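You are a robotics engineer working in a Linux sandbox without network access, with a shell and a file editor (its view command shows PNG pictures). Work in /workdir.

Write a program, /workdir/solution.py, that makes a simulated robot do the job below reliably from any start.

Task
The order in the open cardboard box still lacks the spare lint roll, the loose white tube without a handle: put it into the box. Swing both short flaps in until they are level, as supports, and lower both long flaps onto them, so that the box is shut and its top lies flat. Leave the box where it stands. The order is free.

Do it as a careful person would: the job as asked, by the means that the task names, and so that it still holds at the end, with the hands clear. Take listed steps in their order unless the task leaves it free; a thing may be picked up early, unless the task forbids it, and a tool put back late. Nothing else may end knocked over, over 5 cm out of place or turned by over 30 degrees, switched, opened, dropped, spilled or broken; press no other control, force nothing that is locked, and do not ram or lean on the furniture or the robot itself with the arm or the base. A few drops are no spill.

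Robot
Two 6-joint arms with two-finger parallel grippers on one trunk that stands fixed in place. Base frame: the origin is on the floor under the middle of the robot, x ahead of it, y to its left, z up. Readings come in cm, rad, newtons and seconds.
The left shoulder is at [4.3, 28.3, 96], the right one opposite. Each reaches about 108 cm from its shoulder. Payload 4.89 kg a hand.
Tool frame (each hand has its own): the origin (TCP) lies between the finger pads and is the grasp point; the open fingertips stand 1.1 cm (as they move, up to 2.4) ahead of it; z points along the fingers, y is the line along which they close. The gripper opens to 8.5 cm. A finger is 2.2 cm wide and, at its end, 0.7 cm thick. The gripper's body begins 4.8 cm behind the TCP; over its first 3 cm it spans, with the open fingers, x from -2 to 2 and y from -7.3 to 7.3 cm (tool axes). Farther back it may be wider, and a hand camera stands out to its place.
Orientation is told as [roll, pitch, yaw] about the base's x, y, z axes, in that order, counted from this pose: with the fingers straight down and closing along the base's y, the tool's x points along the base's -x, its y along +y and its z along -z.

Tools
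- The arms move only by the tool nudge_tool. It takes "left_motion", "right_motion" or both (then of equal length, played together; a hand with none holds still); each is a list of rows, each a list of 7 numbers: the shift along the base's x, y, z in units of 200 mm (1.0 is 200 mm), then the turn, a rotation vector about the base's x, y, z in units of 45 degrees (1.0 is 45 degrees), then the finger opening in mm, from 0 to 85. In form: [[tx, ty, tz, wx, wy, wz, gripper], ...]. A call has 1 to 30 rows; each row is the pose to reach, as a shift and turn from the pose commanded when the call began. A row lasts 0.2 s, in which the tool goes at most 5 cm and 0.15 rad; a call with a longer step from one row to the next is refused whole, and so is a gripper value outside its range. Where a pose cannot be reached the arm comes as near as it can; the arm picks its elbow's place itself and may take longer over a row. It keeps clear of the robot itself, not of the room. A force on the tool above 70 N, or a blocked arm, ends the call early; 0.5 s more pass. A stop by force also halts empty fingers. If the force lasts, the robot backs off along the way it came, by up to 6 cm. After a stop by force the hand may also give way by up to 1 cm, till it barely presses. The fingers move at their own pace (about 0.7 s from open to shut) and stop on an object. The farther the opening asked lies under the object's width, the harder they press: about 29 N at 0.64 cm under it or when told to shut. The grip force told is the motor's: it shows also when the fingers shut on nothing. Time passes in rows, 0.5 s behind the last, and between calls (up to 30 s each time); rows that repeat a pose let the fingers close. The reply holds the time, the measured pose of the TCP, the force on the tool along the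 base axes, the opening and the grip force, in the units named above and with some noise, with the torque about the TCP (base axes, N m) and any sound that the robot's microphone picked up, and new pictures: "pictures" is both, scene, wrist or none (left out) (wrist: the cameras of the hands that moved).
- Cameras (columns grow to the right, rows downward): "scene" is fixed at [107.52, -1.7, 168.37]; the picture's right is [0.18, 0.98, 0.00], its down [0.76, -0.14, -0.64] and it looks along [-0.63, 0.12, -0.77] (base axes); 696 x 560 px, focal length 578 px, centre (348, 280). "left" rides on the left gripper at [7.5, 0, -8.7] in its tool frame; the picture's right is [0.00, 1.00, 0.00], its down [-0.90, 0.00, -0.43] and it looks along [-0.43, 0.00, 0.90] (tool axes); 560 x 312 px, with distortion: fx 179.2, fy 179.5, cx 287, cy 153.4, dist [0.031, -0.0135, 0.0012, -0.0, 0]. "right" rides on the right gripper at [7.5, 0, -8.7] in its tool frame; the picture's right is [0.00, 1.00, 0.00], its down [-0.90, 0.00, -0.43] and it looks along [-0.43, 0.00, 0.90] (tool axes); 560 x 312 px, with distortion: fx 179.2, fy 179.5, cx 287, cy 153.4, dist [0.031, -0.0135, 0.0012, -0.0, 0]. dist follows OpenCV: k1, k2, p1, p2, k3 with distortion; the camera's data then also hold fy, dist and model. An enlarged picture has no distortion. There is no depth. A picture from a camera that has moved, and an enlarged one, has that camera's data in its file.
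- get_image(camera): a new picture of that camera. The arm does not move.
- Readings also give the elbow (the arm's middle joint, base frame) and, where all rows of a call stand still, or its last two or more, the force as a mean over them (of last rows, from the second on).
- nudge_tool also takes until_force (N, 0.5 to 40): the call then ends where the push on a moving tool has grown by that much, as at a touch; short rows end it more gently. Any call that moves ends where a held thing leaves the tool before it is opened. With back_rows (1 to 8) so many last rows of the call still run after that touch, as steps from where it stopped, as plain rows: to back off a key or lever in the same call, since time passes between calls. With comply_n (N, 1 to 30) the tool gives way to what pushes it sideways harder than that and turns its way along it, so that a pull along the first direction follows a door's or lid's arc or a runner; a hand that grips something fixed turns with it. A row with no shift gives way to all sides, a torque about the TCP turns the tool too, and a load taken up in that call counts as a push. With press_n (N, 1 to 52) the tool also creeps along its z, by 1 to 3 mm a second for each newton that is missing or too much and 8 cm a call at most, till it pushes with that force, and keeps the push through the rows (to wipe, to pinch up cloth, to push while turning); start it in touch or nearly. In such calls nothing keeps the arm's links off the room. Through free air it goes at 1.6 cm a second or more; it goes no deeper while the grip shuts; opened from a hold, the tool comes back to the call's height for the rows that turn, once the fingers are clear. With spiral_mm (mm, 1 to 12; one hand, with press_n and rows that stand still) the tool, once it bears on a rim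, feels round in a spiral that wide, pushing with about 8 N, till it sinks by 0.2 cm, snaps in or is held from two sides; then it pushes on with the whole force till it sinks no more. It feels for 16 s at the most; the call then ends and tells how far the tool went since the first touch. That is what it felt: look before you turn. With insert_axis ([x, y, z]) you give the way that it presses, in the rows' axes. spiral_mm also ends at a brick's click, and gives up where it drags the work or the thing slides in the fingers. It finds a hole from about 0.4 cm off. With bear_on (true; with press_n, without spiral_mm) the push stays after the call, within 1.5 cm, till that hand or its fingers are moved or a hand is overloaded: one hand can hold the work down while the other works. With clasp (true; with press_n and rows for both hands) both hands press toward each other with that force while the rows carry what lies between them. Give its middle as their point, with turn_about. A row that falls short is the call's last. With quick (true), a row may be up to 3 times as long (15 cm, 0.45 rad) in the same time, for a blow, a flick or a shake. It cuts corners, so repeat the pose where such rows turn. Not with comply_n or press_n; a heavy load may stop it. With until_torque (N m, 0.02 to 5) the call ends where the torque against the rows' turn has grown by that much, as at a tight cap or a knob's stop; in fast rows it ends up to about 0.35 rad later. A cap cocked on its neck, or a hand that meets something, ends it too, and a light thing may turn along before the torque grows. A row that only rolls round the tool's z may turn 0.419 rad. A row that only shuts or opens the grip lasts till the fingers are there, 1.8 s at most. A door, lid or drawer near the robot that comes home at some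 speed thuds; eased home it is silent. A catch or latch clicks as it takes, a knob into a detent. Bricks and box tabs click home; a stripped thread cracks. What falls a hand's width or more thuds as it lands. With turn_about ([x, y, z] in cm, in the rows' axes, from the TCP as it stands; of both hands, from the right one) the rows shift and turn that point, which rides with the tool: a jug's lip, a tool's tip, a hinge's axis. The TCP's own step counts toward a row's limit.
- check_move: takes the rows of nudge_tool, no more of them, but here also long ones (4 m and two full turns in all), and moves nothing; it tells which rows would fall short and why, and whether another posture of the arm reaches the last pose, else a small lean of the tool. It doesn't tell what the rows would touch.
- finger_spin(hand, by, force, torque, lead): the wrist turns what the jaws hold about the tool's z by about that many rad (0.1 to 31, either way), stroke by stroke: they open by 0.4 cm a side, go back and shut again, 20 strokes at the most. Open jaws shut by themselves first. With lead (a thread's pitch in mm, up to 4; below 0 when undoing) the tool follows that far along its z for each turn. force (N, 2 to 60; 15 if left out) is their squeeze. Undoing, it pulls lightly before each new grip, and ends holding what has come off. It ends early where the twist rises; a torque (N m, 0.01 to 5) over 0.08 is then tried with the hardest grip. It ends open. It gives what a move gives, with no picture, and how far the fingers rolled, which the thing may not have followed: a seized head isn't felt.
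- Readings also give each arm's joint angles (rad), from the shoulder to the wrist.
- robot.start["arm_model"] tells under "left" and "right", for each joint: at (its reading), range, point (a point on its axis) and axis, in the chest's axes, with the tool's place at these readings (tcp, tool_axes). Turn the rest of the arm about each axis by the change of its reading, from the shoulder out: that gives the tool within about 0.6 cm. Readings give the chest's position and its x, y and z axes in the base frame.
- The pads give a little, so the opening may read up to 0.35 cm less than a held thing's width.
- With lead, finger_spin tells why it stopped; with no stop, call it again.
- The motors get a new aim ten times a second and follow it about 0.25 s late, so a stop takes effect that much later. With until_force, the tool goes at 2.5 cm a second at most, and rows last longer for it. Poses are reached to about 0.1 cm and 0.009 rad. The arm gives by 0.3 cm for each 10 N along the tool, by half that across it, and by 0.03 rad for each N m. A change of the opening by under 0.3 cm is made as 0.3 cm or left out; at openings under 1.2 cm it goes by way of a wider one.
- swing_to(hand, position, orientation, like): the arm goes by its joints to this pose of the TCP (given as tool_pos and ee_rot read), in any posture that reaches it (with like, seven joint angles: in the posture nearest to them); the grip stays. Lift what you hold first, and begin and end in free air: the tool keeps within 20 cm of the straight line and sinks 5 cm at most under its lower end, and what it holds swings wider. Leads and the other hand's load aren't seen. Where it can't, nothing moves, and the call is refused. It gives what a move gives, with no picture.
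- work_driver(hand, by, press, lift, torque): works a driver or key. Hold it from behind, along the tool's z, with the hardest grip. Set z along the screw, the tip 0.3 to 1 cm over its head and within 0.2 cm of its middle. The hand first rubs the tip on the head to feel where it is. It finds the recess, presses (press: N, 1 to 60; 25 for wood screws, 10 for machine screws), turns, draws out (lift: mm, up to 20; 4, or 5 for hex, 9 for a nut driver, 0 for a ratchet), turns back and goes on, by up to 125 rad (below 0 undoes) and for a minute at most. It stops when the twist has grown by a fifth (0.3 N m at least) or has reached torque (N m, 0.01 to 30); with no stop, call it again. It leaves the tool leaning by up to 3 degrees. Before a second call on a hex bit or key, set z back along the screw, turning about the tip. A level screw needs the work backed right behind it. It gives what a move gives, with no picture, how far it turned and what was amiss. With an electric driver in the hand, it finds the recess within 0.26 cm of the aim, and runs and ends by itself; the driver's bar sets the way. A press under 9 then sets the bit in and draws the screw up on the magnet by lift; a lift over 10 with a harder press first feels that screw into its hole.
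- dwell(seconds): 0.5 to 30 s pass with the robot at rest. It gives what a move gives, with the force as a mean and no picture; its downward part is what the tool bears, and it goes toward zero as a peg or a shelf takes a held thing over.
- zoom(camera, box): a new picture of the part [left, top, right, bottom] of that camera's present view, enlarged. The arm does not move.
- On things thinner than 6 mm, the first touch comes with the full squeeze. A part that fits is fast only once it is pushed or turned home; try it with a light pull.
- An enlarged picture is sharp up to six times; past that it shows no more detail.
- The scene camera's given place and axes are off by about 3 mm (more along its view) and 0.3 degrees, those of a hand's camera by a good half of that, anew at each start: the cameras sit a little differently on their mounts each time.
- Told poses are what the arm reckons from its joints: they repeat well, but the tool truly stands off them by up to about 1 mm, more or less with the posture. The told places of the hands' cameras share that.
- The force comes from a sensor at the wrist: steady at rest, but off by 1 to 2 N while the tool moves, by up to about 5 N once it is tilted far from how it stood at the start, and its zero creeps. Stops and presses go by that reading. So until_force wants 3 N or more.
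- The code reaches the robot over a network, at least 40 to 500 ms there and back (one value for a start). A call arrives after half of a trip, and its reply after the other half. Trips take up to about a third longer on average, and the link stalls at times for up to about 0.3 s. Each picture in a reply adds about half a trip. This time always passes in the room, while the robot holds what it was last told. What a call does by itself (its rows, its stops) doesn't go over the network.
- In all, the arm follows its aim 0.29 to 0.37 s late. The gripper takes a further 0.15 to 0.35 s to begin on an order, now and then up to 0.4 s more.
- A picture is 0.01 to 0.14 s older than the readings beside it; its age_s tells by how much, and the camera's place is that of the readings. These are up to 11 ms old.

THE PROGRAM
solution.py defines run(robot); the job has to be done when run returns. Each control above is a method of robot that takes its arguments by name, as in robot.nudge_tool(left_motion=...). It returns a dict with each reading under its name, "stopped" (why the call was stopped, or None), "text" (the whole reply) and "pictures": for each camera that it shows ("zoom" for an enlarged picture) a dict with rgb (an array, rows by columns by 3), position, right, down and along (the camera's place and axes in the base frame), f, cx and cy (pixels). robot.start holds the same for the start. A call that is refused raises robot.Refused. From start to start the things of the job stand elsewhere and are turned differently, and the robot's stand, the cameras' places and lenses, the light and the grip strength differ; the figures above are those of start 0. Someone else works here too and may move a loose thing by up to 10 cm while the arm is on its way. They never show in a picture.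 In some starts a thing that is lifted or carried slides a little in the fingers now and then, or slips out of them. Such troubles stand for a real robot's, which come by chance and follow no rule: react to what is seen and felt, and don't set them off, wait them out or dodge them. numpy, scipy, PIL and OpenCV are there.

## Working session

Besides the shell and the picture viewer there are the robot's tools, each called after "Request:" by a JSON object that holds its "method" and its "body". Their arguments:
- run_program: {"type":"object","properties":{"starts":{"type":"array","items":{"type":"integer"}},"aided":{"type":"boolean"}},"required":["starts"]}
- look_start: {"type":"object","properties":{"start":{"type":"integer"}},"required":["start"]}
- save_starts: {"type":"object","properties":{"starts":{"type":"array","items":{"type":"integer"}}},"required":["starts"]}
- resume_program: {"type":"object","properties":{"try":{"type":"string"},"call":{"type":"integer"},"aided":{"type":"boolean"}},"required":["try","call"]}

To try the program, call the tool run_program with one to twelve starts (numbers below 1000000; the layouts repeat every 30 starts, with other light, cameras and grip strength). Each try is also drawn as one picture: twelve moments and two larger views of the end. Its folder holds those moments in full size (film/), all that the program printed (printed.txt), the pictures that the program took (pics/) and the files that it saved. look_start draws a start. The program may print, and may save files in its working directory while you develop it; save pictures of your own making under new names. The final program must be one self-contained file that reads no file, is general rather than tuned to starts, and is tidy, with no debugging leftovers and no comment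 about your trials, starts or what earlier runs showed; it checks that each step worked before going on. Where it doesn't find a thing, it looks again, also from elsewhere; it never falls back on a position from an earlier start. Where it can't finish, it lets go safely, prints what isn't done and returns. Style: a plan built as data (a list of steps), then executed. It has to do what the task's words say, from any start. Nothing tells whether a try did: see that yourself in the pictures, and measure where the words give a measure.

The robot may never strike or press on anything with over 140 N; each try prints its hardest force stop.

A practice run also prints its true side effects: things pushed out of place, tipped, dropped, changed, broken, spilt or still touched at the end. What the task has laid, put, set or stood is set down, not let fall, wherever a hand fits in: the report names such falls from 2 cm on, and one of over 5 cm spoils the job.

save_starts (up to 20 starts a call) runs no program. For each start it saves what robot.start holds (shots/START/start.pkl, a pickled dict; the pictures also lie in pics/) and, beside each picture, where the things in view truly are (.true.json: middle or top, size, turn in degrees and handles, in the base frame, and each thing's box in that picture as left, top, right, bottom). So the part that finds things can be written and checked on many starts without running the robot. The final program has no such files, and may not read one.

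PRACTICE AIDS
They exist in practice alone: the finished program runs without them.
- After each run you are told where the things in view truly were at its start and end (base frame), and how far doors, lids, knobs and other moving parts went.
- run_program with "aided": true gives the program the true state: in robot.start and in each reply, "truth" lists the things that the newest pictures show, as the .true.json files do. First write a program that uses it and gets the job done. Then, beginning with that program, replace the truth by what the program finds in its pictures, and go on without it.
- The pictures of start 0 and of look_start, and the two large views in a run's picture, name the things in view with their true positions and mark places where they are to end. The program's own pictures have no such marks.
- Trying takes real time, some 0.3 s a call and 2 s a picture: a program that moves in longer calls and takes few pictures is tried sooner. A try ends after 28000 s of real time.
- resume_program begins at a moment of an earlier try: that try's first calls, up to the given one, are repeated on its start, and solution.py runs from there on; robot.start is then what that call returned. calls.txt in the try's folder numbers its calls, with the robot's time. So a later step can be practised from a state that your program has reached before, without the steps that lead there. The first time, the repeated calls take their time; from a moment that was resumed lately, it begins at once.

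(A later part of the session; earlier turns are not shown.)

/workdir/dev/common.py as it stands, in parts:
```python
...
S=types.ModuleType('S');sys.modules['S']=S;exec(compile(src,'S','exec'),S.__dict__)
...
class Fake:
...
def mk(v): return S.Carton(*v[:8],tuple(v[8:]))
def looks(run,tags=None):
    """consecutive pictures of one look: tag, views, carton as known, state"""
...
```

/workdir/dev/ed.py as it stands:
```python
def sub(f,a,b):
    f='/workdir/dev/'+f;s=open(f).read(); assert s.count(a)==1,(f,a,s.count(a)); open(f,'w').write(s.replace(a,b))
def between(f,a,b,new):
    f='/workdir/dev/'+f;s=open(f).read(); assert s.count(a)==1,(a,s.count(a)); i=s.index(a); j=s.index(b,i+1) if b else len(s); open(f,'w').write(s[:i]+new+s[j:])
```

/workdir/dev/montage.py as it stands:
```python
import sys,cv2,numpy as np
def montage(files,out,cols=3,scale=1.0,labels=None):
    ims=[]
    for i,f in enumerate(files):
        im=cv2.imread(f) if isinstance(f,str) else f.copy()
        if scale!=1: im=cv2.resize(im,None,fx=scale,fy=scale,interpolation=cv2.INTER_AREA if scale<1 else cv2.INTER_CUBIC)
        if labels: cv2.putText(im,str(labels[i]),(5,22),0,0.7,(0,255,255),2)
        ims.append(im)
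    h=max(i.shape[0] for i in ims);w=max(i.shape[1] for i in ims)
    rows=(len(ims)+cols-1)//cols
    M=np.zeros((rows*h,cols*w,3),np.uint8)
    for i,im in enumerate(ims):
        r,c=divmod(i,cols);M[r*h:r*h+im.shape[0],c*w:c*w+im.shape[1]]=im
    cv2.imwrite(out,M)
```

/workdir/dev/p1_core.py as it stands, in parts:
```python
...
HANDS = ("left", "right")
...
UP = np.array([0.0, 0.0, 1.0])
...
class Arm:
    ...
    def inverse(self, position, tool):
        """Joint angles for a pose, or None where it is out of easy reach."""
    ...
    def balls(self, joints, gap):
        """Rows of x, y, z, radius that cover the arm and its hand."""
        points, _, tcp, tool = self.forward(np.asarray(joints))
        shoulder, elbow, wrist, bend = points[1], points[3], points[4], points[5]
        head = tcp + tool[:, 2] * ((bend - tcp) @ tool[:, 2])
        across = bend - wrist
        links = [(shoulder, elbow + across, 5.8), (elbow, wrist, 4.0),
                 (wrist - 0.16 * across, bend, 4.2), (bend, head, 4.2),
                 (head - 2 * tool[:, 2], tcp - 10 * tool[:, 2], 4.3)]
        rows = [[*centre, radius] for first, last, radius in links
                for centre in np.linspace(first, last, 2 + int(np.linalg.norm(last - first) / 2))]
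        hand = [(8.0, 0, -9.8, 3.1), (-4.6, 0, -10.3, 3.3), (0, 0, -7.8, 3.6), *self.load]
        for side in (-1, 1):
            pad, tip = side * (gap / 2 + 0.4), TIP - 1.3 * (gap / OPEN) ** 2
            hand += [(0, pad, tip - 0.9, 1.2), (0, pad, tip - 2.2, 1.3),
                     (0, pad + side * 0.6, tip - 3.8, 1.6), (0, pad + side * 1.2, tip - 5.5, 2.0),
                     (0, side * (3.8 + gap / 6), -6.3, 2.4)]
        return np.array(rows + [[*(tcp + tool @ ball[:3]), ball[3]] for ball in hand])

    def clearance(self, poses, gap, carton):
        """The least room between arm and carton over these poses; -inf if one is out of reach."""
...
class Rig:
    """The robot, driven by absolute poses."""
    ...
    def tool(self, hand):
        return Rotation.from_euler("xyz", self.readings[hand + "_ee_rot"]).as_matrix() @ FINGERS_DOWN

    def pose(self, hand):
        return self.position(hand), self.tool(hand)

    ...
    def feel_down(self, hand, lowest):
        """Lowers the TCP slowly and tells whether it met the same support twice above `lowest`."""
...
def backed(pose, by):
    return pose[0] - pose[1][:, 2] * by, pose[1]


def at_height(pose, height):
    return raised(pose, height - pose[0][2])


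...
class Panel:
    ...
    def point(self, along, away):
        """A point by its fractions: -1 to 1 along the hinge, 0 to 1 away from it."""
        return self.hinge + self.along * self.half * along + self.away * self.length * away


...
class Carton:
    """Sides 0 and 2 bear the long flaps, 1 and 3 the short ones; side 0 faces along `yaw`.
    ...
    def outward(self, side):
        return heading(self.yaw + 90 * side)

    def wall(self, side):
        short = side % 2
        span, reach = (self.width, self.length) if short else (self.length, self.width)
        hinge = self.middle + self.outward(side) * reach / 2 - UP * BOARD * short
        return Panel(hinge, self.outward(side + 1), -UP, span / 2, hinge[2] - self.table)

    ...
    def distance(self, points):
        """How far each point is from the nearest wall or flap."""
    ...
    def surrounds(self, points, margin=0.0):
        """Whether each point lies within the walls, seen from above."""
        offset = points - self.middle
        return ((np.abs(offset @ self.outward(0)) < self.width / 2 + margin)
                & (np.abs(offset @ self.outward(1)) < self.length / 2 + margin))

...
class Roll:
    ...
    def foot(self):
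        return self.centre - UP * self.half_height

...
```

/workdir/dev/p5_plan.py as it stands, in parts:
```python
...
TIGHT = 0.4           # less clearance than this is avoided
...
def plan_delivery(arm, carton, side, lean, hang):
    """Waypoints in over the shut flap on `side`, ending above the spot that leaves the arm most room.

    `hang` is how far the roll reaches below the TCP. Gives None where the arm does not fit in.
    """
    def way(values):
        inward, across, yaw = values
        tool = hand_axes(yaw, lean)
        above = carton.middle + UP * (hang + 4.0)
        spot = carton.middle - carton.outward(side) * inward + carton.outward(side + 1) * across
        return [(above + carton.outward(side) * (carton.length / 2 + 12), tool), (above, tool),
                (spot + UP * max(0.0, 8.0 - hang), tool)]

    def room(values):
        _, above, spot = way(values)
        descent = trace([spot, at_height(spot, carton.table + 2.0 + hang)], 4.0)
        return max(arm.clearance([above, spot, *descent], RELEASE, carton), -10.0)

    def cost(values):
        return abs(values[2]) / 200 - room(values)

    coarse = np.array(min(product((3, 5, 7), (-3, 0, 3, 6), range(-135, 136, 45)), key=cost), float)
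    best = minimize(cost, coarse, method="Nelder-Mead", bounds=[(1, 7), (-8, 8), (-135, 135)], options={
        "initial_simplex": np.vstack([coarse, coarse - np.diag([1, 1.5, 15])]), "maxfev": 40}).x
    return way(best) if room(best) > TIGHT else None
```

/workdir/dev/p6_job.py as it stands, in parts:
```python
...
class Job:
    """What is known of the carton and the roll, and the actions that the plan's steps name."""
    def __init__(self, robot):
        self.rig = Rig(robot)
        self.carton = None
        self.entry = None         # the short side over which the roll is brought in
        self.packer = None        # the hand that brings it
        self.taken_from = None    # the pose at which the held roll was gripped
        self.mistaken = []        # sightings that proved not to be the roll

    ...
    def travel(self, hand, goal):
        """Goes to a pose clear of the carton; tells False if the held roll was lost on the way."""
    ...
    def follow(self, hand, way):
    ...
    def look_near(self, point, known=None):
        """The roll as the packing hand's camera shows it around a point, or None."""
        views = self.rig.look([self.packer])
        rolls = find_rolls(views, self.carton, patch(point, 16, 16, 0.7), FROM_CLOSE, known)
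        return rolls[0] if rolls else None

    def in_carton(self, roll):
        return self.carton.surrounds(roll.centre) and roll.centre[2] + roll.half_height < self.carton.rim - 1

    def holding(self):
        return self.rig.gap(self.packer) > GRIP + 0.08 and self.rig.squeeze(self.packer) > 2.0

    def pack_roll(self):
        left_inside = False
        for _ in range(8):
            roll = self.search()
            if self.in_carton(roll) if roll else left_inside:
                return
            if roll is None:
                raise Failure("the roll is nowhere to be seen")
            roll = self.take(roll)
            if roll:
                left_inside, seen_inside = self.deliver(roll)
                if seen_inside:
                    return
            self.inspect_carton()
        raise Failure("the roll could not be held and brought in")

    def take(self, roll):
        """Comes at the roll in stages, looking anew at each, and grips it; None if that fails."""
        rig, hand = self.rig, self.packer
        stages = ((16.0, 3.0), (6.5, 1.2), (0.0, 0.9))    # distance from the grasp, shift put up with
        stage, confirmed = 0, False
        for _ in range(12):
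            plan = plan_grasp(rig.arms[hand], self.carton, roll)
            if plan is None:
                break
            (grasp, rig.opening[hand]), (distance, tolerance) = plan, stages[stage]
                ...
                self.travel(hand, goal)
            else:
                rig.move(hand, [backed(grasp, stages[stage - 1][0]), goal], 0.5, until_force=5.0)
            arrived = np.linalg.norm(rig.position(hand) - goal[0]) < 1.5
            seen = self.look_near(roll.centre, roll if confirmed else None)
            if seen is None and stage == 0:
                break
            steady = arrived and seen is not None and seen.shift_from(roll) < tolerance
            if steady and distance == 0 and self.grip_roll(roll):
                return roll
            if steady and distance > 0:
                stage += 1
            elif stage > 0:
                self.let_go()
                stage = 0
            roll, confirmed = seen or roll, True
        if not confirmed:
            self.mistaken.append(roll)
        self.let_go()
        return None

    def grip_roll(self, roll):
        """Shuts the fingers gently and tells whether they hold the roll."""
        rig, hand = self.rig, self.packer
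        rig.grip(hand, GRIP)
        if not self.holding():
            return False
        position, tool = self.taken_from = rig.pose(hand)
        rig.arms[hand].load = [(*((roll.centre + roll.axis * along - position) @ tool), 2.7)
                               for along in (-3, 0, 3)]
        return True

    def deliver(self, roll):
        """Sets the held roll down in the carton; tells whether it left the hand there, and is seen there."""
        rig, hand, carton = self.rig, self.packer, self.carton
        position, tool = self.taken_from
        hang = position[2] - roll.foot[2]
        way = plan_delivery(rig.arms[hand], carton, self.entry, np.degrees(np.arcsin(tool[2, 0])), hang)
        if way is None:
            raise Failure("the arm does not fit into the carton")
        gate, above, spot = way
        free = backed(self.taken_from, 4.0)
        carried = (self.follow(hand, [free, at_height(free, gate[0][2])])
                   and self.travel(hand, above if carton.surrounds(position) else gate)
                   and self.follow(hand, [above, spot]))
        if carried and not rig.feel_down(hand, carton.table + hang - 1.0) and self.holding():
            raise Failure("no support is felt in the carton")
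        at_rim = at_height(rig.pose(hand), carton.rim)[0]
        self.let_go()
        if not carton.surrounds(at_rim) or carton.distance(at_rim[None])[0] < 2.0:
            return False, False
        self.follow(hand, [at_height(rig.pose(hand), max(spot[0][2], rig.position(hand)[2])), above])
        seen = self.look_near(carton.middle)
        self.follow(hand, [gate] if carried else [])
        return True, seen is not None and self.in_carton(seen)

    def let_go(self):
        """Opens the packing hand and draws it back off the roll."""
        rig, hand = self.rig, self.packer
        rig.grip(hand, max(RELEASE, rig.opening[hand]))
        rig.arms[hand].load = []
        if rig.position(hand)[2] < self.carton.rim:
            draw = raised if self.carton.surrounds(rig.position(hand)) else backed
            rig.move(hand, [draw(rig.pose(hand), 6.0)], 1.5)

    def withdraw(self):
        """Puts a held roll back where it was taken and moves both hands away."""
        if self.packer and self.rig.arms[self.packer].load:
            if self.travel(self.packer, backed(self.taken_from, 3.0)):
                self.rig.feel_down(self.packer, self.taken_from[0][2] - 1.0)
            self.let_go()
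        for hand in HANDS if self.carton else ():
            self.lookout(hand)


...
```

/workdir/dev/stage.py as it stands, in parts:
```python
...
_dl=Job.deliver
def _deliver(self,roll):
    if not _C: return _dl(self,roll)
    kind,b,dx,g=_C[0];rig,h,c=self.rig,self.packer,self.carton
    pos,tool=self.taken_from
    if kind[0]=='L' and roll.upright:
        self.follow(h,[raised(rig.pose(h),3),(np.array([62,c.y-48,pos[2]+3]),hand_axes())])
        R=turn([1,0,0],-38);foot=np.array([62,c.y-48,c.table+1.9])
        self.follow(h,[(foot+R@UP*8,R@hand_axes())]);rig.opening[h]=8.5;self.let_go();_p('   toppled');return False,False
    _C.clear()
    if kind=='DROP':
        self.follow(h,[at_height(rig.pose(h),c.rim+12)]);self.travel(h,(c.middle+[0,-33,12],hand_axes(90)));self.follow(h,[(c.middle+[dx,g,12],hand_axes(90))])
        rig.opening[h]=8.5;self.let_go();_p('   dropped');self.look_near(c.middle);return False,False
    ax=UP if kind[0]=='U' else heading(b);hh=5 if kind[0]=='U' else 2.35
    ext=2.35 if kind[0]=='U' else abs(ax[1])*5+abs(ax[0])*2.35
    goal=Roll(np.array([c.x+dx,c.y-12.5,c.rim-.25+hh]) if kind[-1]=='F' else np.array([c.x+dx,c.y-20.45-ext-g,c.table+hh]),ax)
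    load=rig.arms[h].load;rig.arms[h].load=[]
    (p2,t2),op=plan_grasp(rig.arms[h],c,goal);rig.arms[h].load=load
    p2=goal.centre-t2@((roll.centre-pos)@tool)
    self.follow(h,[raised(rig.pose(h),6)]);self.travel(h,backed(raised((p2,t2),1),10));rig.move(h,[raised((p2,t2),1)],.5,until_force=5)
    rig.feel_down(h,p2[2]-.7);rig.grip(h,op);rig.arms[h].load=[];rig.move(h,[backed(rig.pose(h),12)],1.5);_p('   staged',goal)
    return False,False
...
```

```bash
cd /workdir && cat > dev/after.sh <<'EOF'
for r in "$@"; do echo "== $r $(grep CASE runs/$r/out.txt)"; sed -n '/staged\|dropped/,/push_flap/p' runs/$r/out.txt | grep -v '^look_near' | sed 's/array//g; s/  */ /g' | cut -c1-150; done
EOF
sh dev/after.sh 010_start61 010_start62 010_start64 010_start65 010_start66 010_start67
```

```text
== 010_start61 CASE [('L', 0, 0, 0.5)]
 staged Roll(centre=([ 63.9, -11.1, 76.2]), axis=([1., 0., 0.]))
inspect_carton t 151.2 n 55 -> None [ 63.9 13. 95.1 -0.3 31.3 40.5 21.3 15.4 4.7 6. 5.9 -90. ]
 cands [('L', 0.92, [64.2, -9.8, 76.6]), ('L', 0.51, [50.2, -13.2, 75.3])]
search t 151.2 n 58 -> (([64.2, -9.8, 76.6]), ([ 1., -0., 0.])) TRUE [63.8, -10.1, 76.3] 
 grasp (([ 64.1, -11.3, 78.1]), 44.0, 5.6)
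 cands [('L', 0.99, [63.9, -10.0, 76.5]), ('L', 0.59, [63.7, -2.2, 97.2])]
 grasp (([ 63.9, -11.5, 78. ]), 44.0, 5.6)
 cands [('L', 0.99, [63.9, -9.9, 76.3]), ('L', 0.57, [65.7, -9.5, 75.9])]
 grasp (([ 63.9, -11.4, 77.8]), 44.0, 5.6)
 cands [('L', 0.75, [63.9, -9.8, 76.2]), ('U', 0.47, [61.2, -8.4, 77.7])]
take t 181.5 n 65 -> (([63.9, -9.9, 76.3]), ([1., 0., 0.])) TRUE [63.8, -9.8, 76.3] 
 cands [('L', 0.91, [71.3, 17.3, 77.5]), ('L', 0.54, [75.7, 6.8, 77.6])]
deliver t 230.8 n 78 -> (True, True) TRUE [70.3, 17.4, 78.8] 
inspect_carton t 234.5 n 82 -> None [ 63.9 13. 95.1 -0.3 31.3 40.5 21.3 15.4 4.7 6. 5.9 -90. ]
push_flap t 260.2 n 87 (1, 4.5) -> True [ 63.9 13. 95.2 -0.3 31.3 40.5 21.3 15.4 4.7 -90. 5.9 -90. ]
== 010_start62 CASE [('L', 90, -5, 0.7)]
 staged Roll(centre=([ 54. , -19.3, 76.3]), axis=([0., 1., 0.]))
inspect_carton t 131.0 n 55 -> None [ 59. 6.9 95.1 -0.2 31.5 40.8 21.2 15.4 3.1 7.4 6.5 -90. ]
 cands [('L', 0.99, [54.0, -19.3, 76.2]), ('L', 0.51, [66.9, -1.1, 78.3])]
search t 131.0 n 58 -> (([ 54. , -19.3, 76.2]), ([0., 1., 0.])) TRUE [54.0, -19.2, 76.3] 
 grasp (([ 54. , -19.5, 76.7]), 20.0, 6.7)
 cands [('L', 0.83, [54.2, -18.8, 76.2]), ('L', 0.61, [47.2, -21.5, 75.8])]
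 grasp (([ 54.1, -21.5, 76.7]), 20.0, 6.7)
 cands [('L', 0.73, [54.0, -18.6, 76.3]), ('U', 0.65, [47.4, -25.5, 79.9])]
 grasp (([ 54. , -21.3, 76.8]), 20.0, 6.7)
 cands [('L', 0.57, [47.5, -23.8, 76.1]), ('U', 0.49, [47.1, -23.4, 78.9])]
take t 157.3 n 65 -> (([ 54. , -18.6, 76.3]), ([0., 1., 0.])) TRUE [54.0, -19.2, 76.3] 
 cands [('L', 0.66, [50.4, 16.8, 77.7]), ('L', 0.52, [52.5, 8.5, 78.9])]
deliver t 204.6 n 78 -> (True, False) TRUE [51.6, 15.4, 78.7] 
inspect_carton t 210.5 n 82 -> None [ 59. 6.9 95.1 -0.2 31.5 40.8 21.2 15.4 3.1 7.4 6.5 -90. ]
 cands [('L', 0.79, [52.1, 14.9, 79.0]), ('L', 0.52, [66.9, -0.1, 78.6])]
search t 210.5 n 85 -> (([52.1, 14.9, 79. ]), ([-0.6, 0.8, 0. ])) TRUE [51.6, 15.4, 78.7] 
inspect_carton t 210.5 n 88 -> None [ 59. 6.9 95.1 -0.2 31.5 40.8 21.2 15.4 3.1 7.4 6.5 -90. ]
! push_flap 91 239.1 heard thud
== 010_start64 CASE [('U', 0, 3, 0.5)]
 staged Roll(centre=([ 66.9, -16.6, 79. ]), axis=([0., 0., 1.]))
inspect_carton t 109.5 n 37 -> None [ 63.9 6.7 95.1 -0.4 31.2 40.3 21.1 15.2 3.5 6.7 7. -90. ]
 cands [('U', 0.66, [66.9, -15.6, 79.2]), ('L', 0.54, [89.4, -53.8, 76.3])]
search t 109.5 n 40 -> (([ 66.9, -15.6, 79.2]), ([0., 0., 1.])) TRUE [66.8, -16.2, 79.0] 
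 grasp (([ 66.9, -15.6, 82.2]), 30.0, 8.5)
 cands [('U', 0.9, [66.9, -15.7, 78.4]), ('L', 0.54, [52.4, -20.8, 75.8])]
 grasp (([ 66.9, -15.7, 81.4]), 30.0, 8.5)
 cands [('U', 0.95, [66.9, -15.9, 78.7]), ('U', 0.57, [52.5, -20.1, 79.3])]
 grasp (([ 66.9, -15.9, 81.7]), 30.0, 8.5)
 cands [('U', 1.0, [66.8, -15.8, 78.8]), ('U', 0.47, [51.7, -18.3, 78.7])]
take t 141.8 n 47 -> (([ 66.9, -15.9, 78.7]), ([0., 0., 1.])) TRUE [66.9, -16.2, 79.0] 
! stop: deliver 53 169.8 [72.26, 13.75, 84.95] stopped in row 8 (right hand): the arm was blocked (forearm on something outside
! stop: deliver 54 172.9 [72.55, 13.97, 85.16] stopped in row 12 (right hand): the arm was blocked (forearm on something outsid
 cands [('L', 0.55, [71.4, 8.7, 78.1]), ('L', 0.5, [76.0, 19.9, 78.6])]
deliver t 183.8 n 59 -> (True, False) TRUE [72.8, 13.9, 81.4] 
inspect_carton t 188.3 n 63 -> None [ 63.9 6.7 95.1 -0.4 31.2 40.3 21.1 15.2 3.5 6.7 7. -90. ]
 cands [('U', 0.72, [72.6, 13.6, 81.8]), ('U', 0.54, [96.1, -42.0, 78.7])]
search t 188.3 n 66 -> (([72.6, 13.6, 81.8]), ([0., 0., 1.])) TRUE [72.8, 13.9, 81.4] 
inspect_carton t 188.3 n 69 -> None [ 63.9 6.7 95.1 -0.4 31.2 40.3 21.1 15.2 3.5 6.7 7. -90. ]
push_flap t 224.2 n 74 (1, 4.5) -> True [ 63.9 6.7 95.1 -0.4 31.2 40.3 21.1 15.2 3.5 -90. 7. -90. ]
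== 010_start65 CASE [('UF', 0, 2, 0)]
 staged Roll(centre=([66.3, -0.6, 99.9]), axis=([0., 0., 1.]))
inspect_carton t 98.1 n 37 -> None [ 64.3 11.9 95.1 -0.3 31.4 40.7 21.2 15.6 3.9 6.3 7.2 -90. ]
 cands [('U', 0.53, [66.4, -0.5, 100.0]), ('L', 0.52, [72.1, 4.0, 78.3])]
 cands [('U', 0.74, [66.7, -0.7, 99.4]), ('L', 0.62, [51.2, 48.2, 75.8])]
search t 114.3 n 43 -> (([66.7, -0.7, 99.4]), ([0., 0., 1.])) TRUE [66.2, -0.6, 99.9] 
 cands [('U', 0.89, [66.4, -0.7, 100.0]), ('L', 0.41, [54.7, 13.1, 78.1])]
 cands [('U', 0.87, [66.6, -0.7, 99.8]), ('L', 0.45, [69.6, -1.7, 98.7])]
 cands [('U', 0.76, [66.6, -0.7, 100.0]), ('L', 0.54, [69.4, -1.7, 98.1])]
take t 131.3 n 50 -> (([66.6, -0.7, 99.8]), ([0., 0., 1.])) TRUE [66.2, -0.8, 99.9] 
 cands [('U', 0.69, [70.2, 16.2, 80.8]), ('L', 0.55, [74.3, 15.4, 78.0])]
deliver t 163.2 n 62 -> (True, True) TRUE [69.6, 16.2, 81.4] 
inspect_carton t 166.4 n 66 -> None [ 64.3 11.9 95.1 -0.3 31.4 40.7 21.2 15.6 3.9 6.3 7.2 -90. ]
push_flap t 190.2 n 71 (1, 4.5) -> True [ 64.3 11.9 95.1 -0.3 31.4 40.7 21.2 15.6 3.9 -90. 7.2 -90. ]
== 010_start66 CASE [('LF', 70, -3, 0)]
 staged Roll(centre=([61. , -0.5, 97.3]), axis=([0.3, 0.9, 0. ]))
inspect_carton t 144.7 n 56 -> None [ 64. 12. 95.2 -0.4 31.5 40.7 21.2 15.3 3.6 5.9 6.6 -90. ]
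 cands [('L', 0.85, [60.8, -0.7, 97.9]), ('U', 0.54, [95.8, -36.0, 79.1])]
search t 144.7 n 59 -> (([60.8, -0.7, 97.9]), ([0.3, 0.9, 0. ])) TRUE [60.9, -0.6, 97.2] 
 cands [('L', 0.97, [61.1, -0.4, 97.1]), ('L', 0.49, [49.1, -11.4, 76.3])]
 cands [('L', 0.95, [61.0, -0.6, 97.5]), ('L', 0.59, [49.1, -11.8, 77.5])]
 cands [('L', 0.64, [49.2, -11.8, 76.7]), ('L', 0.63, [60.9, -0.5, 97.7])]
take t 171.6 n 66 -> (([61. , -0.6, 97.5]), ([0.3, 0.9, 0. ])) TRUE [60.9, -0.6, 97.2] 
 cands [('L', 0.9, [71.1, 14.8, 77.8]), ('L', 0.56, [75.3, 6.2, 77.9])]
deliver t 218.8 n 79 -> (True, True) TRUE [70.4, 15.1, 78.7] 
inspect_carton t 222.4 n 83 -> None [ 64. 12. 95.2 -0.4 31.5 40.7 21.2 15.3 3.6 5.9 6.6 -90. ]
! push_flap 86 243.3 heard thud
== 010_start67 CASE [('DROP', 0, 0, 0)]
 dropped
 cands [('U', 0.67, [58.6, 7.6, 81.3]), ('L', 0.52, [60.8, 8.0, 78.1])]
inspect_carton t 97.2 n 35 -> None [ 58.7 7.4 95.1 0. 31.4 40.5 21.3 15.4 4.1 5.9 6. -90. ]
 cands [('L', 0.61, [65.3, 1.4, 78.9]), ('L', 0.56, [60.5, 0.2, 77.4])]
 cands [('L', 0.57, [83.4, -52.2, 76.3]), ('L', 0.55, [43.1, 68.7, 75.8])]
 cands [('L', 0.62, [62.2, 6.8, 78.3]), ('L', 0.52, [83.2, -39.1, 76.5])]
 cands [('L', 0.6, [82.8, 49.3, 75.2]), ('L', 0.51, [86.9, -52.9, 76.3])]
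 cands [('L', 0.48, [80.0, -76.5, 76.3]), ('L', 0.47, [45.6, -19.5, 75.3])]
 cands [('U', 0.65, [80.4, -43.3, 79.2]), ('L', 0.65, [79.9, -41.1, 76.7])]
search t 140.9 n 53 -> (([ 80.4, -43.3, 79.2]), ([0., 0., 1.])) TRUE [58.7, 7.7, 81.4] 
 cands [('L', 0.59, [80.2, -42.4, 76.4]), ('L', 0.58, [80.2, -51.1, 76.3])]
take t 148.4 n 56 -> None TRUE [58.7, 7.7, 81.4] 
inspect_carton t 153.4 n 60 -> None [ 58.7 7.4 95.1 0. 31.4 40.5 21.3 15.4 4.1 5.9 6. -90. ]
 cands [('L', 0.67, [85.9, 50.9, 75.1]), ('L', 0.56, [65.1, 0.2, 79.3])]
 cands [('U', 0.63, [59.4, 7.6, 80.0]), ('L', 0.57, [83.6, -52.6, 76.0])]
search t 168.7 n 66 -> (([59.4, 7.6, 80. ]), ([0., 0., 1.])) TRUE [58.7, 7.7, 81.4] 
inspect_carton t 168.7 n 69 -> None [ 58.7 7.4 95.1 0. 31.4 40.5 21.3 15.4 4.1 5.9 6. -90. ]
push_flap t 193.8 n 74 (1, 4.5) -> True [ 58.7 7.4 95.1 0. 31.4 40.5 21.3 15.4 4.1 -90. 6. -90. ]
```

```bash
cd /workdir/dev && cat > t_clr.py <<'EOF'
from common import *
d=pickle.load(open('/workdir/shots/4/start.pkl','rb'))
def info(arm,pos,tool,c):
    q=arm.inverse(pos,tool);B=arm.balls(q,6.2);cl=c.distance(B[:,:3])-B[:,3];o=np.argsort(cl)[:3]
    return q.round(2),[(int(i),B[i].round(1).tolist(),round(cl[i],2)) for i in o]
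L=list(looks('/workdir/runs/010_start64',['look_near']));_,V,c,st=L[-1]
rig=S.Rig(Fake(st));arm=rig.arms['right'];tool=rig.tool('right')
print(st['right_ee_rot'],st['right_joint angles'],st['right_tool_pos'],arm.inverse(*rig.pose('right')))
T=S.Carton(64,7,95.2,0,angles=(4,7,6,-90))
for cc in (c,T):
    for z in (86.5,84.95,84): print(z,info(arm,np.array([72.26,13.75,z]),tool,cc))
print('normal deliveries')
for run in sorted(glob.glob('/workdir/runs/00[89]*')):
    LL=pickle.load(open(run+'/log.pkl','rb'));e=[e for e in LL if e['tag']=='look_near'][-1];c=mk(e['carton']);rig=S.Rig(Fake(e['state']));arm=rig.arms['right']
    if c.angles[0]==-90: continue
    T=S.Carton(59 if c.x<61.5 else 64,round((c.y-2)/5)*5+2,95.2,0,angles=(4,7,6,-90))
    w=S.plan_delivery(arm,c,3,0,8);p=S.at_height(w[2],84.3)
    print(run[-7:],T.x,T.y,(w[2][0]-T.middle)[:2],round(np.degrees(e['state']['right_ee_rot'][2])),'model %.2f true %.2f'%(arm.clearance([p],6.2,c),arm.clearance([p],6.2,T)),info(arm,*p,T)[1][0])
EOF
python3 t_clr.py
```

```text
[-0.002, -0.526, 0.756] [0.476, 0.387, 0.0, 1.497, 2.396, 1.433, -0.243] [63.9, 6.7, 107.11] [ 0.48  0.39  0.    1.5   2.4   1.43 -0.24]
86.5 (array([ 0.51,  0.85,  0.  ,  1.31,  2.67,  1.45, -0.21]), [(34, [49.1, -17.1, 112.3, 4.0], 1.29), (35, [50.6, -16.3, 111.2, 4.0], 1.39), (33, [47.7, -17.9, 113.3, 4.0], 1.88)])
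84.95 (array([ 0.51,  0.87,  0.  ,  1.31,  2.7 ,  1.45, -0.21]), [(34, [49.4, -16.9, 111.1, 4.0], 1.0), (33, [48.0, -17.7, 112.2, 4.0], 1.32), (35, [50.8, -16.2, 110.0, 4.0], 1.36)])
84 (array([ 0.51,  0.88,  0.  ,  1.32,  2.71,  1.45, -0.21]), [(34, [49.5, -16.9, 110.4, 4.0], 0.94), (33, [48.1, -17.6, 111.5, 4.0], 1.07), (44, [63.0, -11.7, 100.0, 4.2], 1.23)])
86.5 (array([ 0.51,  0.85,  0.  ,  1.31,  2.67,  1.45, -0.21]), [(34, [49.1, -17.1, 112.3, 4.0], 1.04), (35, [50.6, -16.3, 111.2, 4.0], 1.13), (33, [47.7, -17.9, 113.3, 4.0], 1.67)])
84.95 (array([ 0.51,  0.87,  0.  ,  1.31,  2.7 ,  1.45, -0.21]), [(34, [49.4, -16.9, 111.1, 4.0], 0.83), (35, [50.8, -16.2, 110.0, 4.0], 1.12), (33, [48.0, -17.7, 112.2, 4.0], 1.17)])
84 (array([ 0.51,  0.88,  0.  ,  1.32,  2.71,  1.45, -0.21]), [(34, [49.5, -16.9, 110.4, 4.0], 0.8), (33, [48.1, -17.6, 111.5, 4.0], 0.97), (35, [50.9, -16.1, 109.2, 4.0], 1.11)])
normal deliveries
start31 64 12 [5.28 3.84] 25 model 2.32 true 2.11 (32, [50.4, -11.8, 113.5, 4.0], 2.11)
start32 59 7 [4.14 6.35] 0 model 3.63 true 3.40 (32, [45.6, -14.0, 116.9, 4.0], 3.4)
start34 64 7 [4.42 4.36] 4 model 2.27 true 1.91 (32, [49.0, -15.2, 115.6, 4.0], 1.91)
start35 64 12 [5.87 3.92] 27 model 2.25 true 1.93 (69, [62.7, 12.4, 94.1, 3.1], 1.93)
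start36 64 12 [5.54 3.92] 25 model 2.34 true 1.97 (70, [62.3, 12.4, 94.1, 3.1], 1.97)
start37 59 7 [3.81 5.67] -2 model 3.69 true 3.55 (32, [45.3, -14.5, 117.1, 4.0], 3.55)
start38 59 12 [4.65 5.05] -39 model 3.90 true 3.48 (71, [67.2, 14.2, 94.6, 3.3], 3.48)
start39 59 17 [4.63 5.2 ] -39 model 3.82 true 3.59 (71, [67.2, 19.3, 94.6, 3.3], 3.59)
start40 59 7 [3.59 6.3 ] 0 model 3.99 true 3.35 (32, [45.3, -14.1, 117.0, 4.0], 3.35)
start41 59 17 [5.04 4.67] -39 model 3.90 true 3.22 (71, [67.7, 18.9, 94.6, 3.3], 3.22)
tart107 59 12 [4.86 5.53] -40 model 3.81 true 3.45 (32, [46.9, -10.8, 115.2, 4.0], 3.45)
start42 59 12 [4.42 5.44] -42 model 4.11 true 3.39 (32, [46.6, -10.9, 115.4, 4.0], 3.39)
start43 59 12 [4.86 5.36] -26 model 3.70 true 3.52 (71, [67.2, 14.2, 94.6, 3.3], 3.52)
start45 59 12 [5.34 5.05] -38 model 3.55 true 3.47 (70, [67.9, 14.2, 94.6, 3.3], 3.47)
start46 64 12 [5.93 4.14] 27 model 2.21 true 2.07 (31, [49.3, -12.6, 113.5, 4.0], 2.07)
start48 64 12 [5.69 3.99] 2 model 2.11 true 2.10 (32, [50.8, -11.7, 113.3, 4.0], 2.1)
start49 64 7 [5.7  4.16] 1 model 2.10 true 2.01 (32, [49.9, -15.3, 115.2, 4.0], 2.01)
start63 59 17 [4.41 4.81] -39 model 3.71 true 3.25 (70, [67.0, 18.9, 94.6, 3.3], 3.25)
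start77 59 12 [5.1  4.94] -39 model 3.75 true 3.32 (70, [67.7, 14.0, 94.6, 3.3], 3.32)
```

View /workdir/runs/010_start64/film.png

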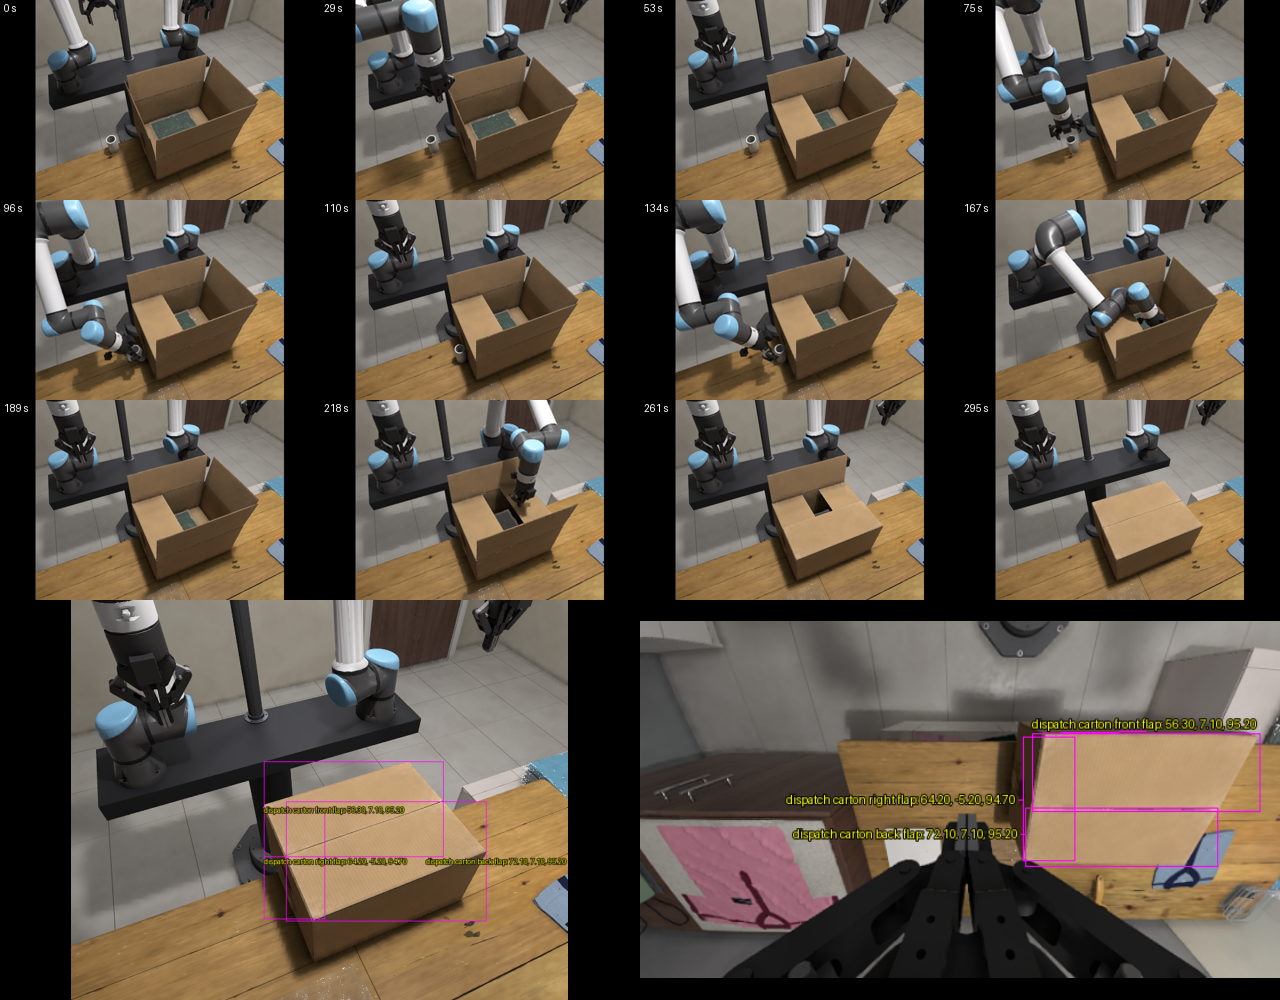

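```bash
cd /workdir/dev && python3 - <<'EOF'
import pickle
L=pickle.load(open('/workdir/runs/010_start64/log.pkl','rb'))
for e in L:
    if e['tag'] in('look_near','inspect_carton') and 'right' in e['pictures'] and 100<e['state']['t']<200: print(e['state']['t'],[(e['truth'][n+' flap']['now'],e['truth'][n+' flap']['pivot']) for n in('front','right','left')])
EOF
ls ../runs/010_start64/film
```

```text
109.5 [(6.0, [48.3, 7.0, 95.2]), (-90.0, [64.0, -13.2, 94.7]), (7.0, [64.0, 27.2, 94.7])]
126.6 [(6.0, [48.3, 7.0, 95.2]), (-90.0, [64.0, -13.2, 94.7]), (7.0, [64.0, 27.2, 94.7])]
133.1 [(6.0, [48.3, 7.0, 95.2]), (-90.0, [64.0, -13.2, 94.7]), (7.0, [64.0, 27.2, 94.7])]
138.3 [(6.0, [48.3, 7.0, 95.2]), (-90.0, [64.0, -13.2, 94.7]), (7.0, [64.0, 27.2, 94.7])]
179.8 [(6.1, [48.5, 7.1, 95.2]), (-90.0, [64.2, -13.1, 94.7]), (7.1, [64.2, 27.3, 94.7])]
188.3 [(6.1, [48.5, 7.1, 95.2]), (-90.0, [64.2, -13.1, 94.7]), (7.1, [64.2, 27.3, 94.7])]
188.3 [(6.1, [48.5, 7.1, 95.2]), (-90.0, [64.2, -13.1, 94.7]), (7.1, [64.2, 27.3, 94.7])]
00_0s.png
01_29s.png
02_53s.png
03_75s.png
04_96s.png
05_110s.png
06_134s.png
07_167s.png
08_189s.png
09_218s.png
10_261s.png
11_295s.png
```

```bash
cd /workdir/dev && python3 - <<'EOF'
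from ed import *
sub('p1_core.py','''        links = [(shoulder, elbow + across, 5.8), (elbow, wrist, 4.0),
                 (wrist - 0.16 * across, bend, 4.2), (bend, head, 4.2),
                 (head - 2 * tool[:, 2], tcp - 10 * tool[:, 2], 4.3)]''','''        links = [(shoulder, elbow + across, 5.8), (elbow, wrist, 4.0),
                 (wrist - 0.16 * across, wrist, 6.5), (wrist, bend, 4.2), (bend, head, 4.2),
                 (head - 2 * tool[:, 2], tcp - 10 * tool[:, 2], 4.3)]''')
sub('p5_plan.py','return way(best) if room(best) > TIGHT else None','return way(best) if room(best) > TIGHT + abs(lean) / 15 else None')
sub('p6_job.py','''        self.taken_from = None    # the pose at which the held roll was gripped
''','''        self.hang = None          # how far the held roll reaches below the TCP
''')
sub('p6_job.py','''        position, tool = self.taken_from = rig.pose(hand)
''','''        position, tool = rig.pose(hand)
        self.hang = position[2] - roll.foot[2]
''')
sub('p6_job.py','''            roll = self.take(roll)
            if roll:
                left_inside, seen_inside = self.deliver(roll)
''','''            if self.take(roll):
                left_inside, seen_inside = self.deliver()
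''')
sub('p6_job.py','"""Comes at the roll in stages, looking anew at each, and grips it; None if that fails."""','"""Comes at the roll in stages, looking anew at each, and tells whether it got hold of it."""')
sub('p6_job.py','''self.grip_roll(roll):
                return roll''','''self.grip_roll(roll):
                return True''')
sub('p6_job.py','''            self.mistaken.append(roll)
        self.let_go()
        return None''','''            self.mistaken.append(roll)
        self.let_go()
        return False''')
between('p6_job.py','    def deliver','    def let_go','''    def deliver(self):
        """Sets the held roll down in the carton; tells whether it left the hand there, and is seen there."""
        rig, hand, carton = self.rig, self.packer, self.carton
        position, tool = rig.pose(hand)
        lean = np.degrees(np.arcsin(tool[2, 0]))
        way = plan_delivery(rig.arms[hand], carton, self.entry, lean, self.hang)
        if way is None:
            self.set_aside()
            return False, False
        gate, above, spot = way
        lifted = backed((position, tool), 4.0)
        carried = (self.follow(hand, [lifted, at_height(lifted, gate[0][2])])
                   and self.travel(hand, above if carton.surrounds(position) else gate)
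                   and self.follow(hand, [above, spot]))
        if carried:
            supported = rig.feel_down(hand, carton.table + self.hang - 1.0)
            if self.holding() and not (supported and rig.position(hand)[2] < carton.rim - 6.0):
                self.set_aside()
                return False, False
        opening = at_height(rig.pose(hand), carton.rim)[0]
        self.let_go()
        if not carton.surrounds(opening) or carton.distance(opening[None])[0] < 2.0:
            return False, False
        self.follow(hand, [at_height(rig.pose(hand), max(spot[0][2], rig.position(hand)[2])), above])
        seen = self.look_near(carton.middle)
        self.follow(hand, [gate] if carried else [])
        return True, seen is not None and self.in_carton(seen)

    def set_aside(self):
        """Sets the held roll down on the table beside the carton, where it can be gripped afresh."""
        rig, hand, carton = self.rig, self.packer, self.carton
        place = carton.wall(self.entry).point(0, 1) + carton.outward(self.entry) * 15 + UP * self.hang
        if self.travel(hand, (place + UP * 3.0, rig.tool(hand))):
            rig.feel_down(hand, place[2] - 1.0)
        self.let_go()

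''')
between('p6_job.py','    def withdraw','        for hand in HANDS if self.carton','''    def withdraw(self):
        """Sets down a roll that is still held and moves both hands away."""
        if self.packer and self.rig.arms[self.packer].load:
            self.set_aside()
''')
sub('stage.py','''def _deliver(self,roll):
    if not _C: return _dl(self,roll)''','''_gr=Job.grip_roll
def _grip(self,roll): self._roll=roll;return _gr(self,roll)
Job.grip_roll=_grip
def _deliver(self):
    if not _C: return _dl(self)
    roll=self._roll''')
sub('stage.py','pos,tool=self.taken_from','pos,tool=rig.pose(h)')
EOF
cat > t_del.py <<'EOF'
from common import *
for i in (0,4,9):
  d=pickle.load(open(f'/workdir/shots/{i}/start.pkl','rb'));arm=S.Rig(Fake(d)).arms['right'];print(d['chest position'],arm.points[:2].round(1).tolist())
  for x in (59,64):
    for y in (7,12,17):
        c=S.Carton(x,y,95.2,0,angles=(4,7,6,-90));o=[]
        for lean,hang,load in ((0,8,[(0,0,a,2.7) for a in (0,3,6)]),(0,2.85,[(a,0,.5,2.7) for a in (-3,0,3)]),(-20,8,[(0,0,a,2.7) for a in (0,3,6)])):
            arm.load=load;w=S.plan_delivery(arm,c,3,lean,hang)
            o.append(w and round(arm.clearance([S.at_height(w[2],76+hang)],6.2,c),2))
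        print(x,y,o)
  break
for i in range(20):
    d=pickle.load(open(f'/workdir/shots/{i}/start.pkl','rb'));print(d['chest position'],end=' ')
EOF
python3 t_del.py; cd ..; sh dev/build.sh dev/tail.py dev/stage.py
```

```text
[-0.01, -0.0, 95.99] [[6.0, -42.0, 96.0], [0.4, -29.4, 96.0]]
59 7 [3.36, 1.86, 3.41]
59 12 [3.56, 1.86, None]
59 17 [3.51, 1.86, 2.25]
64 7 [1.78, 1.21, None]
64 12 [1.81, 1.86, None]
64 17 [2.22, 1.68, 2.1]
[-0.01, -0.0, 95.99] [0.01, -0.0, 96.0] [-0.01, 0.0, 95.98] [0.01, -0.01, 96.0] [-0.01, -0.02, 96.0] [-0.01, -0.0, 96.0] [0.01, -0.0, 95.99] [-0.0, -0.01, 95.99] [0.02, -0.01, 96.0] [-0.01, -0.02, 95.99] [0.0, -0.02, 95.98] [-0.01, -0.01, 96.0] [-0.0, 0.0, 95.99] [-0.01, 0.01, 96.0] [0.01, -0.02, 96.02] [-0.0, -0.01, 96.01] [-0.01, 0.02, 96.0] [-0.01, 0.01, 95.99] [0.0, 0.0, 96.01] [-0.0, -0.0, 95.99] 
```

```bash
cd /workdir && ls runs | tail -8 && tail -5 solution.py && sed -n '/def pack_roll/,/^@dataclass/p' dev/p6_job.py
```

```text
009_start63
009_start77
010_start61
010_start62
010_start64
010_start65
010_start66
010_start67
    p2=goal.centre-t2@((roll.centre-pos)@tool)
    self.follow(h,[raised(rig.pose(h),6)]);self.travel(h,backed(raised((p2,t2),1),10));rig.move(h,[raised((p2,t2),1)],.5,until_force=5)
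    rig.feel_down(h,p2[2]-.7);rig.grip(h,op);rig.arms[h].load=[];rig.move(h,[backed(rig.pose(h),12)],1.5);_p('   staged',goal)
    return False,False
Job.deliver=_deliver
    def pack_roll(self):
        left_inside = False
        for _ in range(8):
            roll = self.search()
            if self.in_carton(roll) if roll else left_inside:
                return
            if roll is None:
                raise Failure("the roll is nowhere to be seen")
            if self.take(roll):
                left_inside, seen_inside = self.deliver()
                if seen_inside:
                    return
            self.inspect_carton()
        raise Failure("the roll could not be held and brought in")

    def take(self, roll):
        """Comes at the roll in stages, looking anew at each, and tells whether it got hold of it."""
        rig, hand = self.rig, self.packer
        stages = ((16.0, 3.0), (6.5, 1.2), (0.0, 0.9))    # distance from the grasp, shift put up with
        stage, confirmed = 0, False
        for _ in range(12):
            plan = plan_grasp(rig.arms[hand], self.carton, roll)
            if plan is None:
                break
            (grasp, rig.opening[hand]), (distance, tolerance) = plan, stages[stage]
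            goal = backed(grasp, distance)
            if stage == 0:
                self.travel(hand, goal)
            else:
                rig.move(hand, [backed(grasp, stages[stage - 1][0]), goal], 0.5, until_force=5.0)
            arrived = np.linalg.norm(rig.position(hand) - goal[0]) < 1.5
            seen = self.look_near(roll.centre, roll if confirmed else None)
            if seen is None and stage == 0:
                break
            steady = arrived and seen is not None and seen.shift_from(roll) < tolerance
            if steady and distance == 0 and self.grip_roll(roll):
                return True
            if steady and distance > 0:
                stage += 1
            elif stage > 0:
                self.let_go()
                stage = 0
            roll, confirmed = seen or roll, True
        if not confirmed:
            self.mistaken.append(roll)
        self.let_go()
        return False

    def grip_roll(self, roll):
        """Shuts the fingers gently and tells whether they hold the roll."""
        rig, hand = self.rig, self.packer
        rig.grip(hand, GRIP)
        if not self.holding():
            return False
        position, tool = rig.pose(hand)
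        self.hang = position[2] - roll.foot[2]
        rig.arms[hand].load = [(*((roll.centre + roll.axis * along - position) @ tool), 2.7)
                               for along in (-3, 0, 3)]
        return True

    def deliver(self):
        """Sets the held roll down in the carton; tells whether it left the hand there, and is seen there."""
        rig, hand, carton = self.rig, self.packer, self.carton
        position, tool = rig.pose(hand)
        lean = np.degrees(np.arcsin(tool[2, 0]))
        way = plan_delivery(rig.arms[hand], carton, self.entry, lean, self.hang)
        if way is None:
            self.set_aside()
            return False, False
        gate, above, spot = way
        lifted = backed((position, tool), 4.0)
        carried = (self.follow(hand, [lifted, at_height(lifted, gate[0][2])])
                   and self.travel(hand, above if carton.surrounds(position) else gate)
                   and self.follow(hand, [above, spot]))
        if carried:
            supported = rig.feel_down(hand, carton.table + self.hang - 1.0)
            if self.holding() and not (supported and rig.position(hand)[2] < carton.rim - 6.0):
                self.set_aside()
                return False, False
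        opening = at_height(rig.pose(hand), carton.rim)[0]
        self.let_go()
        if not carton.surrounds(opening) or carton.distance(opening[None])[0] < 2.0:
            return False, False
        self.follow(hand, [at_height(rig.pose(hand), max(spot[0][2], rig.position(hand)[2])), above])
        seen = self.look_near(carton.middle)
        self.follow(hand, [gate] if carried else [])
        return True, seen is not None and self.in_carton(seen)

    def set_aside(self):
        """Sets the held roll down on the table beside the carton, where it can be gripped afresh."""
        rig, hand, carton = self.rig, self.packer, self.carton
        place = carton.wall(self.entry).point(0, 1) + carton.outward(self.entry) * 15 + UP * self.hang
        if self.travel(hand, (place + UP * 3.0, rig.tool(hand))):
            rig.feel_down(hand, place[2] - 1.0)
        self.let_go()

    def let_go(self):
        """Opens the packing hand and draws it back off the roll."""
        rig, hand = self.rig, self.packer
        rig.grip(hand, max(RELEASE, rig.opening[hand]))
        rig.arms[hand].load = []
        if rig.position(hand)[2] < self.carton.rim:
            draw = raised if self.carton.surrounds(rig.position(hand)) else backed
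            rig.move(hand, [draw(rig.pose(hand), 6.0)], 1.5)

    def withdraw(self):
        """Sets down a roll that is still held and moves both hands away."""
        if self.packer and self.rig.arms[self.packer].load:
            self.set_aside()
        for hand in HANDS if self.carton else ():
            self.lookout(hand)


@dataclass(frozen=True)
```

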